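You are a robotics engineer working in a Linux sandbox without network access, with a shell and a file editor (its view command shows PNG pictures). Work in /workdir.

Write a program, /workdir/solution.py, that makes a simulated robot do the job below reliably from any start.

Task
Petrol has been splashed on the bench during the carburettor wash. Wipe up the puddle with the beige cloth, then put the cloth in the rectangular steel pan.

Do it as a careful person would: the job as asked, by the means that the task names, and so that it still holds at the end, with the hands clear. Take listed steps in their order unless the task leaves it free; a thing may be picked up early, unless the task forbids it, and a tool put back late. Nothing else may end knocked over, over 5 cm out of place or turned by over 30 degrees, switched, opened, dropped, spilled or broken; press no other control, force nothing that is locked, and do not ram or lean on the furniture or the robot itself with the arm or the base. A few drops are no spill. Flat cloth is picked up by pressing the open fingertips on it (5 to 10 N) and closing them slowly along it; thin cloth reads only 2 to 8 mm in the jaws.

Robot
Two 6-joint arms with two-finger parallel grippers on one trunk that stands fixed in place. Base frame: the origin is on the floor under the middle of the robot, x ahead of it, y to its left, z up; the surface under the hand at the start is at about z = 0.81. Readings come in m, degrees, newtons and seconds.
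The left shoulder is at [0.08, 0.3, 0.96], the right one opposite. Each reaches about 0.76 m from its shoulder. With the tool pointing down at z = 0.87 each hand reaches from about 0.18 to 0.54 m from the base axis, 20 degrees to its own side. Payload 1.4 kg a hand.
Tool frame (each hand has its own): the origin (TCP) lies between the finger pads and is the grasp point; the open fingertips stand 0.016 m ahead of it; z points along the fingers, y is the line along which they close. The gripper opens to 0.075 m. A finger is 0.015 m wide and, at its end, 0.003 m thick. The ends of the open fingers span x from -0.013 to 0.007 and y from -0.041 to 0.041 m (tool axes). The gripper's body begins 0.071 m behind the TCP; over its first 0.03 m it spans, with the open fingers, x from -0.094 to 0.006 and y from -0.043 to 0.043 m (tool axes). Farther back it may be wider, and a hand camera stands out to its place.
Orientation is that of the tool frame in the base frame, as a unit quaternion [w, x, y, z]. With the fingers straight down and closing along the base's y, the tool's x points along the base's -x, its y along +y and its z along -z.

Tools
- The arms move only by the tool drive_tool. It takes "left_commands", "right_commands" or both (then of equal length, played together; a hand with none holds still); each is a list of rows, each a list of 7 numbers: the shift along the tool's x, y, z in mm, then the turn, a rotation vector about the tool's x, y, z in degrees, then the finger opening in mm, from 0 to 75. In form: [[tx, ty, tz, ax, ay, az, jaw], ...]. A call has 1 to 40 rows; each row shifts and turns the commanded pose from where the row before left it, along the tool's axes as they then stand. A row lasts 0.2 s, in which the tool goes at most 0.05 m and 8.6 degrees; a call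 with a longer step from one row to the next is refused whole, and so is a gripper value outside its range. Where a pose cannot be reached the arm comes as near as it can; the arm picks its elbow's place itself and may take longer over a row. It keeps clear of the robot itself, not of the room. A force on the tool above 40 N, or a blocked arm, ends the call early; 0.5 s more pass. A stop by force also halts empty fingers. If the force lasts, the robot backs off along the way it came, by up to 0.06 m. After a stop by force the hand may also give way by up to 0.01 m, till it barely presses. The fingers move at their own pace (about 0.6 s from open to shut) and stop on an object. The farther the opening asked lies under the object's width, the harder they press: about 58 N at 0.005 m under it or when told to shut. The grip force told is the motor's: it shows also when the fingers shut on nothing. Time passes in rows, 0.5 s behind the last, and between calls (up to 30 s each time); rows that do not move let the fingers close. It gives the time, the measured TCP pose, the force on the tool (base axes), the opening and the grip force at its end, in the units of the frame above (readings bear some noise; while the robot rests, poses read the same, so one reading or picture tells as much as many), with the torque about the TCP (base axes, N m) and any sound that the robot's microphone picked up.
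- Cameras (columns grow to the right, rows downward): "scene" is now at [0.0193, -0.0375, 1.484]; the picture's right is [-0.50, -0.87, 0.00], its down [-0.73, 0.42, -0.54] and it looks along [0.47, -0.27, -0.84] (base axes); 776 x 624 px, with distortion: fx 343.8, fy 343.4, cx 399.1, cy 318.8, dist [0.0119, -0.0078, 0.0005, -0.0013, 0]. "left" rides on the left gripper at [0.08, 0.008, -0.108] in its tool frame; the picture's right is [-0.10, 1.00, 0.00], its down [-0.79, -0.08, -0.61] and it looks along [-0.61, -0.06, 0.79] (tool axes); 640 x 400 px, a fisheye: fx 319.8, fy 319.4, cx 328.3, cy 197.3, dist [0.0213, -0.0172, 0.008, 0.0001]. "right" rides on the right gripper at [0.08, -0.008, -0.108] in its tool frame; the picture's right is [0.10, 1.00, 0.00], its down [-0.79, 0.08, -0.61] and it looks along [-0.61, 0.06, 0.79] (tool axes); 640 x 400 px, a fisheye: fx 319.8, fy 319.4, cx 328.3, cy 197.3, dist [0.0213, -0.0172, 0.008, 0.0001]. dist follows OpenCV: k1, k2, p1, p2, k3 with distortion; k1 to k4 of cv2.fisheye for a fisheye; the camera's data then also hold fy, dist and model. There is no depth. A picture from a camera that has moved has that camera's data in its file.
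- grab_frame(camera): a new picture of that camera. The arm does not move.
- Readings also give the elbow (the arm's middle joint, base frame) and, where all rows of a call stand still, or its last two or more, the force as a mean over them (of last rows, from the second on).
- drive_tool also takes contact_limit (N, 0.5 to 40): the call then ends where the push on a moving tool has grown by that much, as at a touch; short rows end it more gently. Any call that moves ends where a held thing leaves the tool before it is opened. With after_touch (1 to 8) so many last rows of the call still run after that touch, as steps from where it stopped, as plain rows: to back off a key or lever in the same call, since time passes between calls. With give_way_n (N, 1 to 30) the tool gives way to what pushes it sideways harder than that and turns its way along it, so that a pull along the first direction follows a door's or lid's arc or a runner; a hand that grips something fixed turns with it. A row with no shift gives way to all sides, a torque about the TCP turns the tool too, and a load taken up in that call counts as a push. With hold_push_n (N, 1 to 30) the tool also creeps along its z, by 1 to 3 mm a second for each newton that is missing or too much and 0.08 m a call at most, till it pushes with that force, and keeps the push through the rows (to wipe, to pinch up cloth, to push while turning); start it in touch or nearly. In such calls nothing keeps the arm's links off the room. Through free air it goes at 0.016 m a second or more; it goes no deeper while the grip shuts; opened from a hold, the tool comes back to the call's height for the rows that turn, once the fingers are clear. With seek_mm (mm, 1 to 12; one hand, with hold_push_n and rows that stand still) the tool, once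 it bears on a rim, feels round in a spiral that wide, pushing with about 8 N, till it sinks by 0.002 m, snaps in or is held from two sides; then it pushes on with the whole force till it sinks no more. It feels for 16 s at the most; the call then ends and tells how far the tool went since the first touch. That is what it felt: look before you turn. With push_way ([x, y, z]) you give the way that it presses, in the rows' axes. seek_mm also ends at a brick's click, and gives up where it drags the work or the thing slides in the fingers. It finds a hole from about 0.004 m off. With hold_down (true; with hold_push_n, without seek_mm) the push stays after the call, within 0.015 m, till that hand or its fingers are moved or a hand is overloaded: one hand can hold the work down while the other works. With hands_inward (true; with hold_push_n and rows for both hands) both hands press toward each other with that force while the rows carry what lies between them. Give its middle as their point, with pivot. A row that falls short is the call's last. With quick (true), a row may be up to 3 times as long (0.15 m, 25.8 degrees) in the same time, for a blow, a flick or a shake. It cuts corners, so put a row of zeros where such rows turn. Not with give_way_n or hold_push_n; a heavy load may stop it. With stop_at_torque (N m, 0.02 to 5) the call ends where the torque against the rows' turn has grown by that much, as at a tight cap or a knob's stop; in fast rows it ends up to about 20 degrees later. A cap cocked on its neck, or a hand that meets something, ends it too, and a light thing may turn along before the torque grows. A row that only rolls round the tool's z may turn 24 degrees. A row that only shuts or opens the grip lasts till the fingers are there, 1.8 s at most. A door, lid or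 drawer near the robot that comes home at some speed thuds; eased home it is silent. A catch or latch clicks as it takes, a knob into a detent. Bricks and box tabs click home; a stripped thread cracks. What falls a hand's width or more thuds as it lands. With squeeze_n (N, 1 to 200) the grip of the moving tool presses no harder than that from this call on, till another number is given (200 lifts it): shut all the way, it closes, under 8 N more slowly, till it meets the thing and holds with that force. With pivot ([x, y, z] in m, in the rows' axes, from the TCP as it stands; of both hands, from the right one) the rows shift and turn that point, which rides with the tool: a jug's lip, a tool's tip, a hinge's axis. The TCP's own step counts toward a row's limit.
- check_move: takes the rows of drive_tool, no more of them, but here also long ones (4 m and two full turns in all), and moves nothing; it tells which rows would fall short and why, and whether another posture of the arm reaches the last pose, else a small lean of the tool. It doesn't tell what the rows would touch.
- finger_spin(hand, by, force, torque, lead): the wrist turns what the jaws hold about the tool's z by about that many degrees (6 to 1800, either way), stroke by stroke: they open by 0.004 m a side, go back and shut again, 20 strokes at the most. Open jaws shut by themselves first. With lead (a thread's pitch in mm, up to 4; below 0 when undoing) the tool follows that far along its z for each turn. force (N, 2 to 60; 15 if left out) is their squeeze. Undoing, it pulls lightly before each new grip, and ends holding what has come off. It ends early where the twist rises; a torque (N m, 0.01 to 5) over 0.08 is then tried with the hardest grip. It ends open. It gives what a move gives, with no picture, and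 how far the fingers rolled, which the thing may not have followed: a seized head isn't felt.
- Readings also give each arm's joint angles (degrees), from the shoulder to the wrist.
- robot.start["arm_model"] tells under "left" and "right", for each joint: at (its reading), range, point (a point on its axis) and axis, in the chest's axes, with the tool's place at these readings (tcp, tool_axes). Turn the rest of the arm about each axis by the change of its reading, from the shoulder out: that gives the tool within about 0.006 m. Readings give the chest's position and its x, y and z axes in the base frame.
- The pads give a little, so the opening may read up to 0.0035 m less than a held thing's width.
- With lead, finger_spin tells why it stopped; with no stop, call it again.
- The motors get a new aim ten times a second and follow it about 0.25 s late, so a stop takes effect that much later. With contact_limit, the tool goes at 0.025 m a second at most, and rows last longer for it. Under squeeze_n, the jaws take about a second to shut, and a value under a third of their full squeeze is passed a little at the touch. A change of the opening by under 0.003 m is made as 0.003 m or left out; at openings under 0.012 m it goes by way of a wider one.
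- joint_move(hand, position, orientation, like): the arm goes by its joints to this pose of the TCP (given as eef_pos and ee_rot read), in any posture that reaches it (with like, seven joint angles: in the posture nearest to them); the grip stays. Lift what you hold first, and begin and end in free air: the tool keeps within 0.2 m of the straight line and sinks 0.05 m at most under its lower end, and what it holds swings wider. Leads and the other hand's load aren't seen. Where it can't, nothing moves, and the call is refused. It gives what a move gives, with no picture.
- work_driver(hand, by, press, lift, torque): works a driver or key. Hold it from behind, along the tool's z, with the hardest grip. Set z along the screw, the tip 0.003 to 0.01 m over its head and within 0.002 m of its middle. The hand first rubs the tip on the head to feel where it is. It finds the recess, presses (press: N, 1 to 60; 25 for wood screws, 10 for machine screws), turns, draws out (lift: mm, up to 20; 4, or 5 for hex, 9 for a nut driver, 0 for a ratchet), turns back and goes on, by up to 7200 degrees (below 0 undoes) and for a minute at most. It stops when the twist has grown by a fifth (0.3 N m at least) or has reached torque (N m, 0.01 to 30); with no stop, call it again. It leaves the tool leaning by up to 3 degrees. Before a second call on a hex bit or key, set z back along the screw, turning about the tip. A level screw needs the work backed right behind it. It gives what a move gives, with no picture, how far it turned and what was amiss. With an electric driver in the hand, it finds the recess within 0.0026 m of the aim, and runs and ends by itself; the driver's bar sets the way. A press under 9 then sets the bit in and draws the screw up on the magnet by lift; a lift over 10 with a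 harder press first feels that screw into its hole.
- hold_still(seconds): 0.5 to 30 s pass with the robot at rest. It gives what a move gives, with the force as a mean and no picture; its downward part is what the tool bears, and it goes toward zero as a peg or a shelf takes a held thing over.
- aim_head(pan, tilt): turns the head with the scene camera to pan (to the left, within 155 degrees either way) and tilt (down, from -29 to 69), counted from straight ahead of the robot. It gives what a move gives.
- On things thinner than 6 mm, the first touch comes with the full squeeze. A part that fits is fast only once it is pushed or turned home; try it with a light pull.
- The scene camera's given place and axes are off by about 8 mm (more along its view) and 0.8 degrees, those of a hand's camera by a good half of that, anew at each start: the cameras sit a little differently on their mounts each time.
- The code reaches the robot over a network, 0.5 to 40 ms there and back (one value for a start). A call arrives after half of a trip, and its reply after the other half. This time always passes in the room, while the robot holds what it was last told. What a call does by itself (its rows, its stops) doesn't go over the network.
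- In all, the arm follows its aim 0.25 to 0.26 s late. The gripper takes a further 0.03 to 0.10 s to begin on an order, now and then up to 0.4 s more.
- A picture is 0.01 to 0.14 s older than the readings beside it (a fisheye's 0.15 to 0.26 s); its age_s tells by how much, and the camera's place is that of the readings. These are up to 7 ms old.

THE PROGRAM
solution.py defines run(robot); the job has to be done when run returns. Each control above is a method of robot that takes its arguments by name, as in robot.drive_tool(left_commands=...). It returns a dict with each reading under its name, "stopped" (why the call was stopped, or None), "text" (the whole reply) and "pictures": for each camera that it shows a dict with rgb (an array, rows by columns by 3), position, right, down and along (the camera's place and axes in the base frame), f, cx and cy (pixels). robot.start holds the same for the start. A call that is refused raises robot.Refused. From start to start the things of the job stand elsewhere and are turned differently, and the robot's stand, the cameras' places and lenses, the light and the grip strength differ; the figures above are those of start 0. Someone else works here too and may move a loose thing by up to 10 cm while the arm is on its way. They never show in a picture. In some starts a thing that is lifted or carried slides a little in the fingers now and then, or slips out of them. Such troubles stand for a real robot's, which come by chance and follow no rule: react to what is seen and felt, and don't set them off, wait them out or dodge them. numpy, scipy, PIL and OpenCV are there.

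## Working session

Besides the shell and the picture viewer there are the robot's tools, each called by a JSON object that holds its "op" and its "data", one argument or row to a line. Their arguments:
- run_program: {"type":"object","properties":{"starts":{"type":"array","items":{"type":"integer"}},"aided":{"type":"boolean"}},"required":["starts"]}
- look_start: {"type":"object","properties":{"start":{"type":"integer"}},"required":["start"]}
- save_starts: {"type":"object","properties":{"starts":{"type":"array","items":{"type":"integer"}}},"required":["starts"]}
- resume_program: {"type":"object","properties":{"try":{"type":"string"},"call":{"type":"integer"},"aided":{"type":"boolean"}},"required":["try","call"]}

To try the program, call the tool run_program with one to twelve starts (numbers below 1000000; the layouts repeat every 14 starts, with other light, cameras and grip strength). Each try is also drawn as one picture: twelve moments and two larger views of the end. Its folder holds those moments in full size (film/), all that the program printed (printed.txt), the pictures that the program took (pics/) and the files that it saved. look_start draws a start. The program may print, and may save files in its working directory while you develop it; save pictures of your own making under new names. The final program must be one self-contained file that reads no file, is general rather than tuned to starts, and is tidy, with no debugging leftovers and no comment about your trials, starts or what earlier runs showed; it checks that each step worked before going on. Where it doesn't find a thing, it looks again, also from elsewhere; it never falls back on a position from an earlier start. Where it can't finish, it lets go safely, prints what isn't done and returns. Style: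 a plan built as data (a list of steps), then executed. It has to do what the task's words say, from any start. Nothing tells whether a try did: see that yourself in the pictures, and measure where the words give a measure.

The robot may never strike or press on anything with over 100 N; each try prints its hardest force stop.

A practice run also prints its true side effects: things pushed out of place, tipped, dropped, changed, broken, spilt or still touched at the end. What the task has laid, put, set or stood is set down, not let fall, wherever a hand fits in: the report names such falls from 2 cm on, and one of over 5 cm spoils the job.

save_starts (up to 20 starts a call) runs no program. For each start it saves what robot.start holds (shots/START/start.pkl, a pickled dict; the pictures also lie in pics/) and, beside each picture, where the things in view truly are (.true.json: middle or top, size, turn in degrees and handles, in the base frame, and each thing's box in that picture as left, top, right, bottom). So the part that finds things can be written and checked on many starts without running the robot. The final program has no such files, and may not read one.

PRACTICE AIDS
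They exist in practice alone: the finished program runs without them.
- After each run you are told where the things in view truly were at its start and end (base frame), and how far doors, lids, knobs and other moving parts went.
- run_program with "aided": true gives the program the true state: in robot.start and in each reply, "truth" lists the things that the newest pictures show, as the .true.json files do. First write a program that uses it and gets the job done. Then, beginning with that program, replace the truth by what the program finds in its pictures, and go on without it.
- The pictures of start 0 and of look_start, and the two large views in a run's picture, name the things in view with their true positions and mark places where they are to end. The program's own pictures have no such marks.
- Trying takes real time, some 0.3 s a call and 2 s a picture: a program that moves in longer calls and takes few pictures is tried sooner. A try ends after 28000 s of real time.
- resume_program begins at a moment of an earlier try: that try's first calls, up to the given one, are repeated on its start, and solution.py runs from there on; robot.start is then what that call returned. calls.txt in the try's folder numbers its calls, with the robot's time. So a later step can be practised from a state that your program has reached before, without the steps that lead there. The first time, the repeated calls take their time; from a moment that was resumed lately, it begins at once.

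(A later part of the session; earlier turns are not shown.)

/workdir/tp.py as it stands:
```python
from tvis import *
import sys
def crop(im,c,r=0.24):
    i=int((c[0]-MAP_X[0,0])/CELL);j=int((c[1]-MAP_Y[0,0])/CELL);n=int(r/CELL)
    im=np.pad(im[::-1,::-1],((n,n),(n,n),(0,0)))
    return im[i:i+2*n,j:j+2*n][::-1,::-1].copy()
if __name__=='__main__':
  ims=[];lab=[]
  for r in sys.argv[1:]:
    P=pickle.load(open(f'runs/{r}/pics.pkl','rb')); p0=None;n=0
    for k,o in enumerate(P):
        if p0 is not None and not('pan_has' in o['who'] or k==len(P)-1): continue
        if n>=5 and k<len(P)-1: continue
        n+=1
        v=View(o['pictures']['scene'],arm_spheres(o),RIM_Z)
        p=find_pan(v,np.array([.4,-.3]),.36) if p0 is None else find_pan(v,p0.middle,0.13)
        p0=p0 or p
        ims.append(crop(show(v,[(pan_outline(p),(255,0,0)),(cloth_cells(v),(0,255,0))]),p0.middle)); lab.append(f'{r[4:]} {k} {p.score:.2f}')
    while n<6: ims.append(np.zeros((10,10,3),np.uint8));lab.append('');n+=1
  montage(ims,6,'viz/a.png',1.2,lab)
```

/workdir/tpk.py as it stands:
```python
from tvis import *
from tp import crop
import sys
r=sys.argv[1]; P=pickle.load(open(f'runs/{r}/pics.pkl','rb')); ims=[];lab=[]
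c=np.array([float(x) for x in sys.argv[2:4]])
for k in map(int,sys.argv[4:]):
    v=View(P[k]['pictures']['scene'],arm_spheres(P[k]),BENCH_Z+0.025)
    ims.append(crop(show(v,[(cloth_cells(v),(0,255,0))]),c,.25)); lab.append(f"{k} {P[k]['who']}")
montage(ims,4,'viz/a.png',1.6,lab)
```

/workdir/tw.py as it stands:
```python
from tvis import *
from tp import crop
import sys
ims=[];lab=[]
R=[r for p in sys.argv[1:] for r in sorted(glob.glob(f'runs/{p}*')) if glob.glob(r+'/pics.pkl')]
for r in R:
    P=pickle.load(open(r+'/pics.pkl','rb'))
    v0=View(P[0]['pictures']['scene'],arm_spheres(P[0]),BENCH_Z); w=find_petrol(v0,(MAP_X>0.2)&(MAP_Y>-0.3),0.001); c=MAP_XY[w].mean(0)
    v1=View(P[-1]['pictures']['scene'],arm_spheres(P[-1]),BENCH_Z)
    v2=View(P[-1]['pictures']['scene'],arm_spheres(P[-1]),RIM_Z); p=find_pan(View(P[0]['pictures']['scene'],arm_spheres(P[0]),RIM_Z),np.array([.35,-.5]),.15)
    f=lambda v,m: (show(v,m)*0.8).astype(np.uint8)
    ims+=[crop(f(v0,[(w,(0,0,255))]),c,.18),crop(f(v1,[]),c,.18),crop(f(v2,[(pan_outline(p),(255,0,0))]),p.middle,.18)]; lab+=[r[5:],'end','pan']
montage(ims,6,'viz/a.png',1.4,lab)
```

```bash
cd /workdir; grep -n "" runs/010_start2/log.txt | sed -n 36,62p | cut -c1-250; echo; grep -n "" runs/010_start11/log.txt | sed -n 48,100p | cut -c1-260
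```

```text
36:     moved False
37:34 dp=[3, -5, 44] da=[1, -3, 1] t=71.7 follow<move<pick_up_cloth r n=31  p=[0.4349, 0.1311, 1.1242] F=[1.8, 2.1, 2.0] w=0.075 q=[49.1, 40.4, 0.0, 29.9, 55.3, 90.3, 0.3]  (8s)
38:35 dp=[3, 3, -6] da=[1, -3, 0] t=72.6 follow<move<pick_up_cloth r n=2  p=[0.4349, 0.1389, 1.0737] F=[4.0, 6.2, 3.3] w=0.075 q=[49.7, 33.8, 0.0, 53.5, 38.8, 90.9, 0.5]  (2s)
39:36 dp=[9, 13, 0] da=[1, -4, 0] t=74.3 follow<move<pick_up_cloth r n=6  p=[0.4414, 0.1488, 0.9204] F=[-10.0, -11.3, -3.0] w=0.075 q=[49.8, 53.6, 0.0, 44.8, 45.7, 90.8, 0.4]  (2s)
40:37 dp=[-1, -1, -18] da=[1, -2, 0] t=75.1 follow<move<pick_up_cloth r n=1  p=[0.4308, 0.1351, 0.9024] F=[9.7, 11.4, 1.5] w=0.075 q=[49.7, 49.8, 0.0, 54.8, 41.4, 90.7, 0.4]  (1s)
41:38 dp=[0, -2, 4] da=[0, -2, 0] t=76.0 follow<move<pick_up_cloth r n=1  p=[0.4319, 0.1344, 0.9242] F=[-6.5, -6.0, -3.0] w=0.075 q=[49.6, 49.4, 0.0, 50.7, 45.5, 90.5, 0.3]  (1s)
42:39 picture 4 pick_up_cloth<run
43:40 dp=[0, -1, 113] da=[0, -3, 0] t=77.0 touch_down<press_down<_press r n=20 {'contact_limit': 5.0} p=[0.4323, 0.1354, 0.9227] F=[3.9, 4.6, 1.3] w=0.075 q=[49.6, 49.2, 0.0, 51.6, 44.3, 90.6, 0.4] stopped in row 2 (right hand): the force on the tool
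44:41 dp=[1, 1, -10] da=[1, -3, 0] t=78.3 set_jaw<press_down<_press r n=4 {'hold_push_n': 7.0} p=[0.433, 0.1359, 0.913] F=[6.5, 8.7, 3.4] w=0.075 q=[49.6, 49.2, 0.0, 54.0, 41.8, 90.6, 0.4]  (2s)
45:42 dp=[1, 1, -21] da=[1, -3, 0] t=79.6 set_jaw<press_down<_press r n=4 {'hold_push_n': 7.0} p=[0.4329, 0.1361, 0.9014] F=[2.9, 3.5, 1.1] w=0.075 q=[49.6, 49.1, 0.0, 56.8, 39.0, 90.6, 0.4]  (2s)
46:43 dp=[1, 1, -7] da=[0, -4, 0] t=81.0 set_jaw<press_down<_press r n=4 {'hold_push_n': 7.0} p=[0.434, 0.1373, 0.8947] F=[2.1, 3.8, 2.7] w=0.075 q=[49.6, 49.1, 0.0, 58.6, 36.7, 90.6, 0.4]  (6s)
47:44 dp=[2, 2, -17] da=[0, -4, 0] t=82.3 set_jaw<press_down<_press r n=4 {'hold_push_n': 7.0} p=[0.4349, 0.1384, 0.8842] F=[-4.3, -5.0, 0.9] w=0.075 q=[49.6, 49.5, 0.0, 60.3, 34.3, 90.6, 0.4]  (12s)
48:45 dp=[-3, -4, -18] da=[1, -2, 0] t=83.4 rise<search<pick_up_cloth r n=3  p=[0.4315, 0.1345, 0.9259] F=[3.6, 5.1, -1.7] w=0.075 q=[49.6, 49.7, 0.0, 49.7, 46.4, 90.6, 0.4]  (16s)
49:46 dp=[-6, -7, 3] da=[0, -2, 1] t=85.2 follow<move<rise r n=6  p=[0.4259, 0.1275, 1.0832] F=[6.7, 5.8, 3.7] w=0.075 q=[49.5, 31.5, 0.0, 54.3, 41.3, 90.5, 0.6]  (8s)
50:47 dp=[-12, -5, -31] da=[-2, 1, 1] t=92.0 follow<move<search r n=31  p=[0.1566, -0.5739, 1.0486] F=[2.2, -5.7, 3.4] w=0.075 q=[-72.2, 1.3, 0.0, 86.9, 76.5, 86.5, -2.5]  (8s)
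51:48 dp=[-3, 2, 1] da=[-3, 1, 2] t=92.9 follow<move<search r n=2  p=[0.1657, -0.5673, 1.0814] F=[-0.6, 2.3, -4.0] w=0.075 q=[-70.2, 2.9, 0.0, 77.3, 84.1, 86.8, -0.4]  (2s)
52:49 picture 5 search<pick_up_cloth
53:     moved False
54:50 dp=[6, -6, 44] da=[0, -3, 1] t=99.8 follow<move<pick_up_cloth r n=30  p=[0.4496, 0.1081, 1.1244] F=[4.2, 4.6, 4.0] w=0.075 q=[46.2, 39.1, 0.0, 31.5, 56.1, 89.8, 0.1]  (8s)
55:51 dp=[2, 4, -2] da=[1, -3, 0] t=100.8 follow<move<pick_up_cloth r n=2  p=[0.4458, 0.1176, 1.0777] F=[5.9, 5.0, 3.3] w=0.075 q=[47.5, 32.3, 0.0, 54.5, 40.0, 91.0, 0.6]  (2s)
56:52 dp=[7, 12, 6] da=[1, -4, 0] t=102.5 follow<move<pick_up_cloth r n=6  p=[0.4512, 0.1261, 0.926] F=[4.1, 5.7, 2.6] w=0.075 q=[47.6, 50.6, 0.0, 48.7, 45.4, 90.8, 0.8]  (2s)
57:53 dp=[-3, -1, -22] da=[0, -1, 0] t=103.2 follow<move<pick_up_cloth r n=1  p=[0.4406, 0.1131, 0.8981] F=[8.7, 9.3, 0.9] w=0.075 q=[47.5, 48.5, 0.0, 57.7, 41.3, 90.6, 0.8]  (2s)
58:54 dp=[1, 0, 0] da=[0, -2, 1] t=104.0 follow<move<pick_up_cloth r n=1  p=[0.4446, 0.114, 0.9201] F=[-1.7, -1.9, -2.5] w=0.075 q=[47.2, 48.8, 0.0, 52.4, 45.6, 90.5, 0.7]  (1s)
59:55 picture 6 pick_up_cloth<run
60:56 dp=[2, 0, 109] da=[0, -3, 1] t=105.0 touch_down<press_down<_press r n=20 {'contact_limit': 5.0} p=[0.4465, 0.1143, 0.9193] F=[3.6, 4.5, 1.8] w=0.075 q=[47.1, 48.5, 0.0, 53.2, 44.6, 90.5, 0.7] stopped in row 2 (right hand): the force on the tool
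61:57 dp=[0, 0, -13] da=[1, -3, 1] t=106.3 set_jaw<press_down<_press r n=4 {'hold_push_n': 7.0} p=[0.4464, 0.1146, 0.9067] F=[3.8, 3.1, 2.6] w=0.075 q=[47.1, 48.5, 0.0, 56.2, 41.6, 90.5, 0.7]  (2s)
62:58 dp=[1, 1, -22] da=[1, -3, 1] t=107.6 set_jaw<press_down<_press r n=4 {'hold_push_n': 7.0} p=[0.4472, 0.1153, 0.8975] F=[1.8, 3.1, 1.5] w=0.075 q=[47.1, 48.4, 0.0, 58.6, 38.8, 90.5, 0.7]  (6s)

48:44 dp=[36, -17, -84] da=[-8, 6, -1] t=88.0 follow<move<rise r n=6  p=[0.4154, -0.5112, 0.9957] F=[-8.1, 4.0, -5.6] w=0.0445 q=[-26.2, 33.1, 0.0, 57.7, 81.4, 90.2, -46.0]  (7s)
49:     ['right hand out of reach, approached as far as the arm can: row 4 (row 4: joint 4 at its end (1 is at the shoulder); short by 0.019 m and 0.0 degrees)']
50:45 dp=[29, -14, -69] da=[-7, 5, -1] t=89.0 follow<move<rise r n=4  p=[0.4082, -0.5074, 1.0108] F=[1.6, -0.6, -2.6] w=0.0445 q=[-26.2, 30.1, 0.0, 58.8, 82.0, 90.3, -45.7]  (1s)
51:     ['right hand out of reach, approached as far as the arm can: row 2 (row 2: joint 4 at its end (1 is at the shoulder); short by 0.025 m and 2.0 degrees)']
52:46 dp=[13, -7, -26] da=[-3, 2, 0] t=89.9 follow<move<rise r n=3  p=[0.3926, -0.5011, 1.054] F=[3.2, -2.3, 0.4] w=0.0445 q=[-26.0, 22.8, 0.0, 60.0, 82.9, 91.2, -45.1]  (1s)
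53:     ['right hand out of reach, approached as far as the arm can: row 2 (row 2: joint 4 at its end (1 is at the shoulder); short by 0.01 m and 1.0 degrees)']
54:47 dp=[103, 11, -11] da=[-3, 2, -44] t=92.5 follow<move<search r n=18  p=[0.2719, -0.5577, 1.0693] F=[-2.5, 2.5, -5.3] w=0.0445 q=[-46.3, 13.3, 0.0, 68.5, 84.3, 92.8, -22.5]  (3s)
55:     ['right hand out of reach, approached as far as the arm can: row 10 (row 10: joint 4 at its end (1 is at the shoulder); short by 0.013 m and 5.0 degrees)']
56:48 dp=[-8, 1, 5] da=[1, 1, 0] t=94.4 follow<move<search r n=7  p=[0.1603, -0.5675, 1.0853] F=[2.5, -3.5, 2.8] w=0.0445 q=[-68.9, 2.9, 0.0, 76.3, 85.0, 90.7, -1.0]  (2s)
57:49 picture 6 search<check_pan
58:     moved False
59:50 dp=[-9, 2, 5] da=[1, 1, 0] t=95.3 follow<move<search r n=1  p=[0.1601, -0.5673, 1.0853] F=[2.5, -2.5, 1.9] w=0.0445 q=[-68.9, 2.9, 0.0, 76.3, 85.0, 90.7, -1.0]  (1s)
60:51 picture 7 search<pick_up_cloth
61:     moved False
62:52 dp=[-3, 0, 3] da=[0, 0, 0] t=98.1 follow<move<pick_up_cloth r n=10  p=[0.4352, -0.5104, 1.083] F=[-7.8, 4.3, -8.4] w=0.0749 q=[-33.9, 27.6, 0.0, 47.3, 81.4, 87.9, 40.9]  (3s)
63:53 dp=[-18, 13, -7] da=[2, 3, 1] t=99.8 follow<move<pick_up_cloth r n=6  p=[0.4196, -0.4969, 0.9135] F=[8.2, -5.6, 1.6] w=0.0749 q=[-33.3, 35.0, 0.0, 73.6, 66.9, 88.7, 41.3]  (2s)
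64:54 dp=[0, 1, 6] da=[1, 2, 1] t=100.6 follow<move<pick_up_cloth r n=1  p=[0.4384, -0.5088, 0.9257] F=[-9.7, 6.2, -3.0] w=0.0749 q=[-33.2, 39.3, 0.0, 63.8, 71.1, 88.7, 41.4]  (1s)
65:55 picture 8 pick_up_cloth<run
66:56 dp=[0, 1, 115] da=[1, 2, 1] t=101.9 touch_down<press_down<_press r n=20 {'contact_limit': 5.0} p=[0.4379, -0.5087, 0.9252] F=[-8.7, 5.7, -2.8] w=0.0749 q=[-33.3, 39.5, 0.0, 63.6, 71.3, 88.7, 41.3] stopped in row 3 (right hand): the force on the tool chan
67:57 dp=[1, 0, -7] da=[1, 2, 1] t=103.2 set_jaw<press_down<_press r n=4 {'hold_push_n': 7.0} p=[0.4386, -0.5091, 0.9181] F=[-0.1, -0.7, 1.5] w=0.0749 q=[-33.2, 39.7, 0.0, 64.9, 69.8, 88.8, 41.4]  (1s)
68:58 dp=[0, 0, -21] da=[1, 2, 1] t=104.6 set_jaw<press_down<_press r n=4 {'hold_push_n': 7.0} p=[0.4383, -0.5089, 0.9043] F=[0.6, -0.4, 1.8] w=0.0749 q=[-33.2, 39.9, 0.0, 67.7, 67.0, 88.8, 41.3]  (8s)
69:59 dp=[0, 1, -13] da=[1, 2, 1] t=105.9 set_jaw<press_down<_press r n=4 {'hold_push_n': 7.0} p=[0.4379, -0.5083, 0.8917] F=[0.9, -0.7, 1.8] w=0.0749 q=[-33.2, 40.0, 0.0, 70.3, 64.2, 88.8, 41.4]  (13s)
70:60 dp=[-1, 1, -23] da=[1, 2, 1] t=107.3 set_jaw<press_down<_press r n=4 {'hold_push_n': 7.0} p=[0.4376, -0.5081, 0.8809] F=[-0.1, -0.3, 0.8] w=0.0749 q=[-33.2, 40.2, 0.0, 72.5, 61.7, 88.8, 41.3]  (17s)
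71:61 dp=[3, 3, -35] da=[0, 2, 1] t=116.2 set_jaw<pick_up_cloth<run r n=10 {'hold_push_n': 7.0} p=[0.4404, -0.5055, 0.8459] F=[1.1, -1.2, 8.6] w=0.0076 q=[-33.1, 41.3, 0.0, 78.9, 53.1, 87.8, 41.4]  (181s)
72:62 dp=[-4, 0, -27] da=[1, 3, 1] t=117.4 rise<pick_up_cloth<run r n=3  p=[0.4366, -0.505, 0.8792] F=[-6.6, 3.7, -1.2] w=0.0072 q=[-33.1, 40.5, 0.0, 72.4, 62.4, 88.3, 41.5]  (23s)
73:63 dp=[31, -22, -94] da=[6, 7, 0] t=118.7 follow<move<rise r n=7  p=[0.4672, -0.5268, 0.9862] F=[-12.7, 8.4, -11.1] w=0.0072 q=[-33.1, 42.5, 0.0, 44.6, 79.1, 88.6, 40.9]  (15s)
74:     ['right hand out of reach, approached as far as the arm can: row 4 (row 4: joint 4 at its end (1 is at the shoulder); short by 0.009 m and 0.0 degrees)']
75:64 dp=[33, -23, -89] da=[6, 6, 0] t=119.5 follow<move<rise r n=4  p=[0.4691, -0.5282, 0.9908] F=[-2.5, 2.4, -7.2] w=0.0072 q=[-33.2, 42.5, 0.0, 43.6, 79.3, 88.6, 40.9]  (12s)
76:     ['right hand out of reach, approached as far as the arm can: row 1 (row 1: joint 4 at its end (1 is at the shoulder); short by 0.017 m and 1.0 degrees)']
77:65 dp=[28, -20, -81] da=[5, 6, 0] t=120.2 follow<move<rise r n=4  p=[0.4648, -0.5254, 0.9994] F=[4.6, -2.6, -1.9] w=0.0072 q=[-33.2, 41.0, 0.0, 44.3, 79.8, 88.6, 40.9]  (12s)
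78:     ['right hand out of reach, approached as far as the arm can: row 1 (row 1: joint 4 at its end (1 is at the shoulder); short by 0.013 m and 0.0 degrees)']
79:66 dp=[-2, 0, -241] da=[33, 33, 0] t=121.1 follow<move<rise r n=9  p=[0.4633, -0.5252, 1.0188] F=[-8.8, 5.7, -9.2] w=0.0072 q=[-33.2, 38.6, 0.0, 43.9, 79.8, 88.8, 41.1]  (12s)
80:     ['right hand out of reach, approached as far as the arm can: row 1 (row 1: joint 4 at its end (1 is at the shoulder); short by 0.011 m and 1.0 degrees)']
81:67 dp=[19, -13, -53] da=[9, 8, -1] t=122.8 follow<move<rise r n=9  p=[0.4836, -0.5382, 1.2066] F=[-4.4, 2.7, -8.7] w=0.0072 q=[-33.8, 31.9, 0.0, 20.8, 75.6, 87.0, 41.2]  (22s)
82:     ['right hand out of reach, approached as far as the arm can: row 6 (row 6: joint 4 at its end (1 is at the shoulder); short by 0.011 m and 1.0 degrees)']
83:68 dp=[-20, 14, -51] da=[12, 12, 1] t=124.0 follow<move<rise r n=3  p=[0.4446, -0.5114, 1.2086] F=[2.7, -2.5, 3.2] w=0.0072 q=[-34.3, 22.1, 0.0, 32.7, 78.2, 85.8, 42.3]  (11s)
84:69 dp=[-7, 3, 14] da=[-2, -2, 0] t=124.9 follow<move<rise r n=2  p=[0.4381, -0.5085, 1.2736] F=[5.2, -2.3, 7.0] w=0.0072 q=[-34.9, 9.9, 0.0, 45.4, 61.4, 84.6, 42.5]  (10s)
85:70 dp=[-2, 0, 7] da=[2, -2, 1] t=128.7 follow<move<hover_over_pan r n=16  p=[0.3744, -0.5137, 1.267] F=[-1.2, -0.7, -5.7] w=0.0068 q=[-27.0, 4.3, 0.0, 47.6, 71.0, 95.7, -44.9]  (44s)
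86:71 picture 9 hover_over_pan<_h
87:     moved False
88:72 dp=[16, -6, 13] da=[3, -3, 0] t=132.8 follow<move<put_cloth_in_pan r n=17  p=[0.3932, -0.5199, 0.9429] F=[6.3, -3.0, 2.5] w=0.0065 q=[-28.7, 24.3, 0.0, 83.2, 60.9, 90.6, -44.7]  (54s)
89:73 picture 10 put_cloth_in_pan<run
90:     moved False
91:74 dp=[9, -5, 20] da=[4, -4, 0] t=137.4 touch_down<set_cloth_down<_set_down r n=19 {'contact_limit': 8.0} p=[0.4024, -0.5254, 0.8606] F=[-0.5, 0.8, 7.1] w=0.0065 q=[-28.8, 28.5, 0.0, 96.4, 41.3, 90.6, -44.8]  (72s)
92:75 dp=[-1, 1, -4] da=[3, -4, 0] t=138.6 set_jaw<set_cloth_down<_set_down r n=2  p=[0.4015, -0.5242, 0.8564] F=[-2.4, 1.3, 4.1] w=0.0448 q=[-28.8, 29.1, 0.0, 96.4, 41.3, 90.3, -44.8]  (23s)
93:76 dp=[-9, 5, -19] da=[2, -2, 0] t=139.7 rise<set_cloth_down<_set_down r n=3  p=[0.3925, -0.5196, 0.8974] F=[1.3, -0.4, -2.5] w=0.0452 q=[-28.8, 26.2, 0.0, 90.8, 52.0, 90.3, -44.8]  (15s)
94:77 dp=[-11, 5, 1] da=[2, -2, 0] t=141.7 follow<move<rise r n=7  p=[0.382, -0.5149, 1.081] F=[3.7, -1.5, 2.5] w=0.0452 q=[-28.7, 15.3, 0.0, 65.3, 76.7, 91.0, -45.2]  (9s)
95:78 dp=[-9, 2, -7] da=[-2, -3, 0] t=145.8 follow<move<search r n=18  p=[0.1601, -0.5671, 1.0732] F=[3.1, -3.6, 4.1] w=0.0452 q=[-71.0, -1.9, 0.0, 84.7, 77.8, 86.8, -2.3]  (4s)
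96:79 picture 11 search<check_pan
97:     moved False
```

```bash
cd /workdir && python3 tpk.py 010_start2 0.45 0.1 3 4 5 6 7 8 9 10; cp viz/a.png viz/b.png; python3 tw.py 010
```

```text
(no output)
```

View /workdir/viz/b.png

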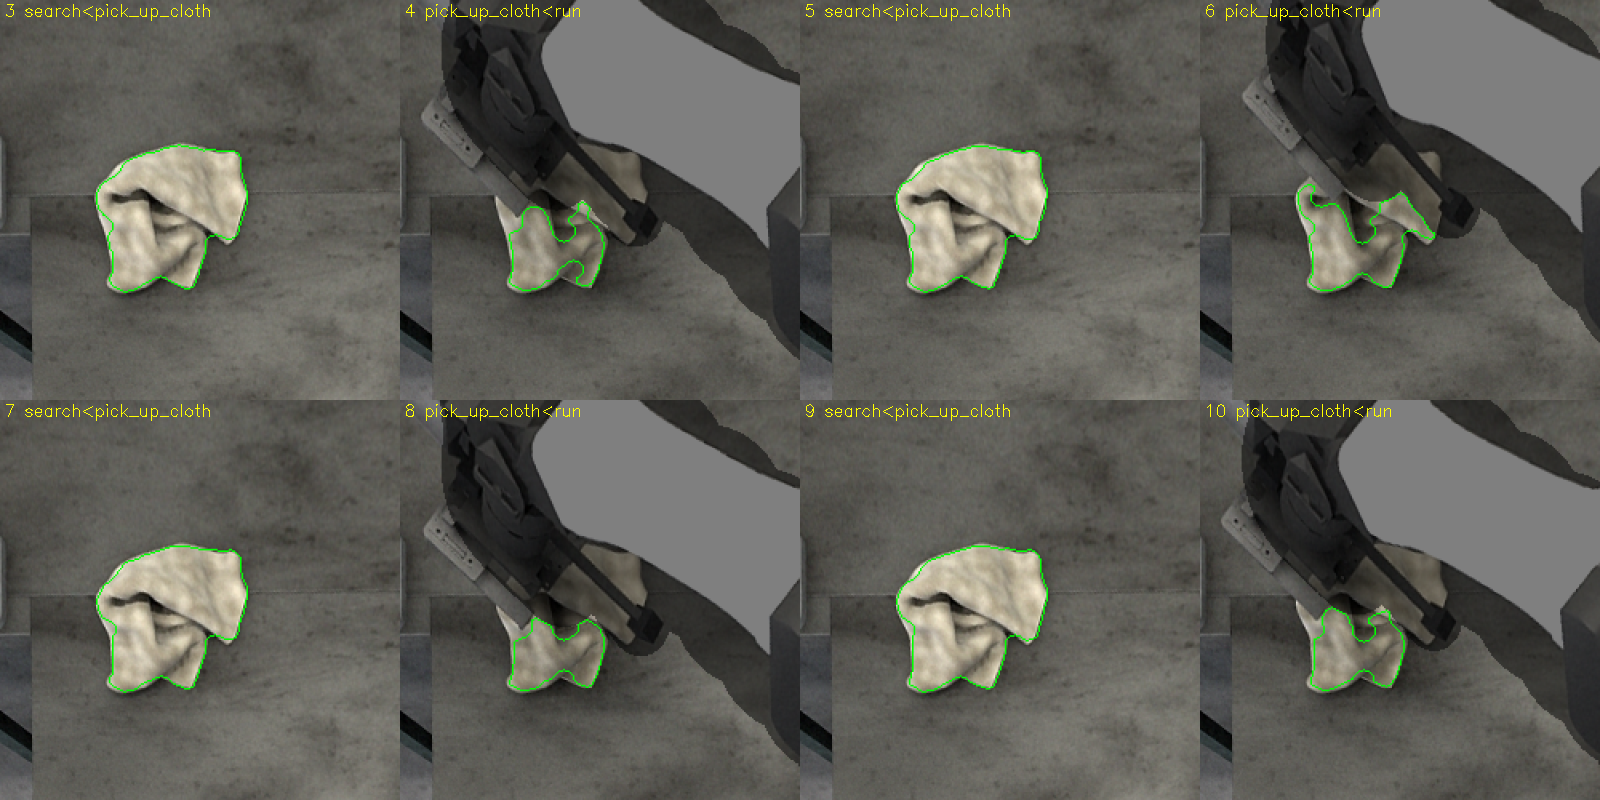

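View /workdir/viz/a.png

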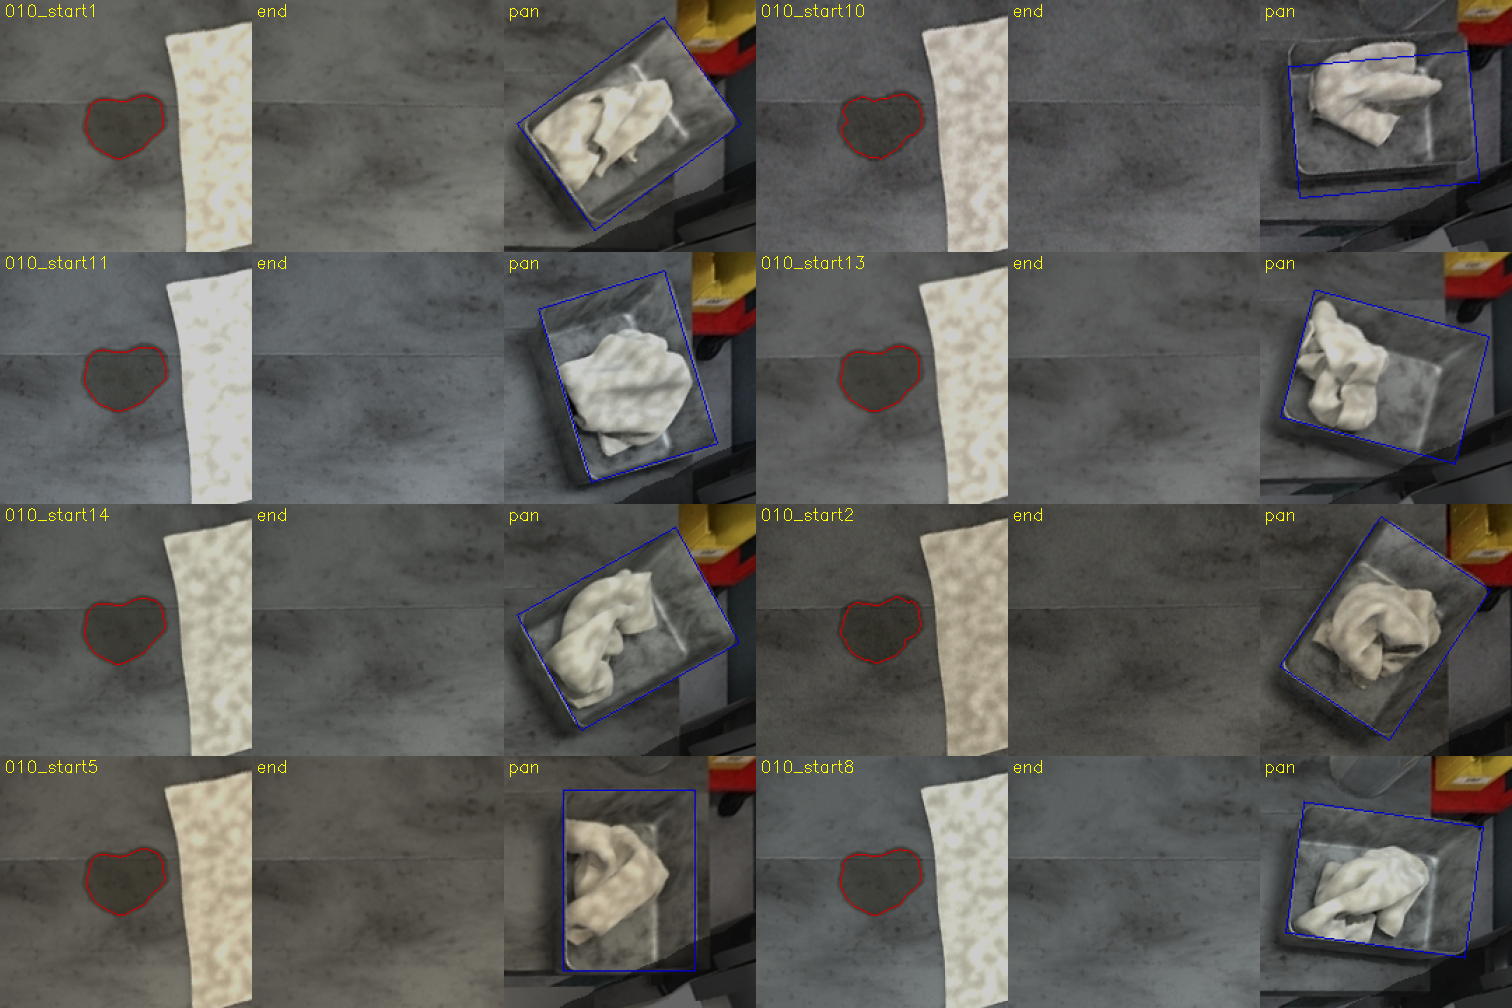

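```bash
cd /workdir && python3 - <<'EOF'
import pickle
o=pickle.load(open('shots/11/start.pkl','rb'))
m=o['arm_model']['right']
print(m if not isinstance(m,dict) else {k:v for k,v in m.items()})
EOF
grep -h -B1 "out of reach" runs/0{08,09,10}_*/log.txt | grep -v "^--" | cut -c1-230 | sed 's/follow<move//; s/right hand out of reach, approached as far as the arm can//' | head -70; cat kin.py | head -60
```

```text
{'at': [0.32, 26.82, 0.0, 93.45, 59.5, 89.56, -0.25], 'range': [[-148.0, 173.0], [-88.0, 118.0], [0.0, 0.0], [2.0, 175.0], [-88.0, 88.0], [2.0, 178.0], [-118.0, 118.0]], 'point': [[0.06, -0.3, -0.0409], [0.08, -0.2999, 0.0], [0.08, -0.2999, 0.0], [0.1991, -0.2992, 0.2356], [0.441, -0.2978, 0.1639], [0.4808, -0.2976, 0.0901], [0.4414, -0.2976, 0.0546]], 'axis': [[0.0, 0.0, 1.0], [-0.0057, 1.0, 0.0], [0.0, 0.0, 0.0], [-0.0057, 1.0, 0.0], [-0.0057, 1.0, 0.0], [-1.0, -0.0057, -0.004], [0.004, 0.0077, -1.0]], 'slides': [False, False, False, False, False, False, False], 'tcp': [0.3979, -0.297, -0.0765], 'tool_axes': [[-0.9999, -0.0101, -0.0041], [-0.0101, 0.9999, 0.0077], [0.004, 0.0077, -1.0]]}
43 dp=[-3, 0, -27] da=[-1, -1, 1] t=88.1 rise<hover_over_pan<_h r n=3  p=[0.3551, -0.4786, 1.1115] F=[-3.9, 2.6, -5.0] w=0.0168 q=[-34.9, 14.8, 0.0, 56.5, 88.5, 87.4, 19.9]  (28s)
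     [': row 2 (row 2: joint 4 at its end (1 is at the shoulder); short by 0.012 m and 0.0 degrees)']
41 dp=[-2, -1, -32] da=[-2, -2, 2] t=87.5 rise<hover_over_pan<_h r n=3  p=[0.372, -0.4648, 1.1103] F=[-1.8, 1.6, -2.3] w=0.0143 q=[-29.7, 16.5, 0.0, 54.3, 88.0, 87.3, 4.9]  (29s)
     [': row 2 (row 2: joint 4 at its end (1 is at the shoulder); short by 0.02 m and 0.0 degrees)']
53 dp=[-4, 1, -21] da=[0, -4, 1] t=108.7 rise<hover_over_pan<_h r n=3  p=[0.3383, -0.435, 1.1177] F=[1.5, -1.2, 1.4] w=0.0085 q=[-23.3, 6.4, 0.0, 65.1, 88.0, 88.9, -22.8]  (13s)
     [': row 2 (row 2: joint 4 at its end (1 is at the shoulder); short by 0.004 m and 0.0 degrees)']
51 dp=[14, 0, 11] da=[-7, -4, 0] t=109.3 set_jaw<set_cloth_down<_set_down r n=2  p=[0.3923, -0.5231, 0.8516] F=[-1.2, 1.2, 1.1] w=0.0454 q=[-37.9, 29.5, 0.0, 96.7, 39.9, 84.6, 16.6]  (101s)
     [": row 1 (row 1: the arm can't take that pose from this posture; short by 0.0 m and 3.0 degrees)"]
67 dp=[0, 0, 3] da=[-4, 0, 0] t=126.2 set_jaw<set_cloth_down<_set_down r n=2  p=[0.3789, -0.4728, 0.867] F=[-1.0, 1.3, 1.1] w=0.045 q=[-35.1, 20.0, 0.0, 107.5, 41.4, 87.2, 51.5]  (29s)
     [": row 1 (row 1: the arm can't take that pose from this posture; short by 0.0 m and 3.0 degrees)"]
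44 dp=[36, -17, -84] da=[-8, 6, -1] t=88.0 <rise r n=6  p=[0.4154, -0.5112, 0.9957] F=[-8.1, 4.0, -5.6] w=0.0445 q=[-26.2, 33.1, 0.0, 57.7, 81.4, 90.2, -46.0]  (7s)
     [': row 4 (row 4: joint 4 at its end (1 is at the shoulder); short by 0.019 m and 0.0 degrees)']
45 dp=[29, -14, -69] da=[-7, 5, -1] t=89.0 <rise r n=4  p=[0.4082, -0.5074, 1.0108] F=[1.6, -0.6, -2.6] w=0.0445 q=[-26.2, 30.1, 0.0, 58.8, 82.0, 90.3, -45.7]  (1s)
     [': row 2 (row 2: joint 4 at its end (1 is at the shoulder); short by 0.025 m and 2.0 degrees)']
46 dp=[13, -7, -26] da=[-3, 2, 0] t=89.9 <rise r n=3  p=[0.3926, -0.5011, 1.054] F=[3.2, -2.3, 0.4] w=0.0445 q=[-26.0, 22.8, 0.0, 60.0, 82.9, 91.2, -45.1]  (1s)
     [': row 2 (row 2: joint 4 at its end (1 is at the shoulder); short by 0.01 m and 1.0 degrees)']
47 dp=[103, 11, -11] da=[-3, 2, -44] t=92.5 <search r n=18  p=[0.2719, -0.5577, 1.0693] F=[-2.5, 2.5, -5.3] w=0.0445 q=[-46.3, 13.3, 0.0, 68.5, 84.3, 92.8, -22.5]  (3s)
     [': row 10 (row 10: joint 4 at its end (1 is at the shoulder); short by 0.013 m and 5.0 degrees)']
63 dp=[31, -22, -94] da=[6, 7, 0] t=118.7 <rise r n=7  p=[0.4672, -0.5268, 0.9862] F=[-12.7, 8.4, -11.1] w=0.0072 q=[-33.1, 42.5, 0.0, 44.6, 79.1, 88.6, 40.9]  (15s)
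     [': row 4 (row 4: joint 4 at its end (1 is at the shoulder); short by 0.009 m and 0.0 degrees)']
64 dp=[33, -23, -89] da=[6, 6, 0] t=119.5 <rise r n=4  p=[0.4691, -0.5282, 0.9908] F=[-2.5, 2.4, -7.2] w=0.0072 q=[-33.2, 42.5, 0.0, 43.6, 79.3, 88.6, 40.9]  (12s)
     [': row 1 (row 1: joint 4 at its end (1 is at the shoulder); short by 0.017 m and 1.0 degrees)']
65 dp=[28, -20, -81] da=[5, 6, 0] t=120.2 <rise r n=4  p=[0.4648, -0.5254, 0.9994] F=[4.6, -2.6, -1.9] w=0.0072 q=[-33.2, 41.0, 0.0, 44.3, 79.8, 88.6, 40.9]  (12s)
     [': row 1 (row 1: joint 4 at its end (1 is at the shoulder); short by 0.013 m and 0.0 degrees)']
66 dp=[-2, 0, -241] da=[33, 33, 0] t=121.1 <rise r n=9  p=[0.4633, -0.5252, 1.0188] F=[-8.8, 5.7, -9.2] w=0.0072 q=[-33.2, 38.6, 0.0, 43.9, 79.8, 88.8, 41.1]  (12s)
     [': row 1 (row 1: joint 4 at its end (1 is at the shoulder); short by 0.011 m and 1.0 degrees)']
67 dp=[19, -13, -53] da=[9, 8, -1] t=122.8 <rise r n=9  p=[0.4836, -0.5382, 1.2066] F=[-4.4, 2.7, -8.7] w=0.0072 q=[-33.8, 31.9, 0.0, 20.8, 75.6, 87.0, 41.2]  (22s)
     [': row 6 (row 6: joint 4 at its end (1 is at the shoulder); short by 0.011 m and 1.0 degrees)']
import numpy as np, pickle
from scipy.spatial.transform import Rotation as Rot
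from scipy.optimize import least_squares
S=pickle.load(open('/workdir/shots/0/start.pkl','rb'))
def fk(q,hand='right',pts=False):
    m=S['arm_model'][hand]; R=np.eye(3); t=np.zeros(3); P=[]
    for i in range(7):
        a=np.array(m['axis'][i]); p=np.array(m['point'][i])
        P.append(R@p+t+[0,0,0.96])
        if not a.any(): continue
        Ri=Rot.from_rotvec(a/np.linalg.norm(a)*np.radians(q[i]-m['at'][i])).as_matrix()
        t=t+R@(p-Ri@p); R=R@Ri
    out=R@np.array(m['tcp'])+t+[0,0,0.96], R@np.array(m['tool_axes']).T
    return out+(np.array(P),) if pts else out
def ik(p,R,hand='right',q0=None):
    m=S['arm_model'][hand]; rg=np.array(m['range']); idx=[0,1,3,4,5,6]
    q=np.array(m['at']) if q0 is None else np.array(q0,float)
    def f(x):
        q[idx]=x; pp,RR=fk(q,hand)
        return np.r_[pp-p,0.2*Rot.from_matrix(RR@R.T).as_rotvec()]
    r=least_squares(f,np.clip(q[idx],rg[idx,0]+.1,rg[idx,1]-.1),bounds=(rg[idx,0],rg[idx,1]))
    q[idx]=r.x
    return q.copy(),np.linalg.norm(r.fun)
DOWN=np.diag([-1.,1,-1])
def ori(yaw,tilt,roll=0):
    return Rot.from_euler('ZY',[yaw,-tilt],degrees=True).as_matrix()@DOWN@Rot.from_euler('z',roll,degrees=True).as_matrix()
```

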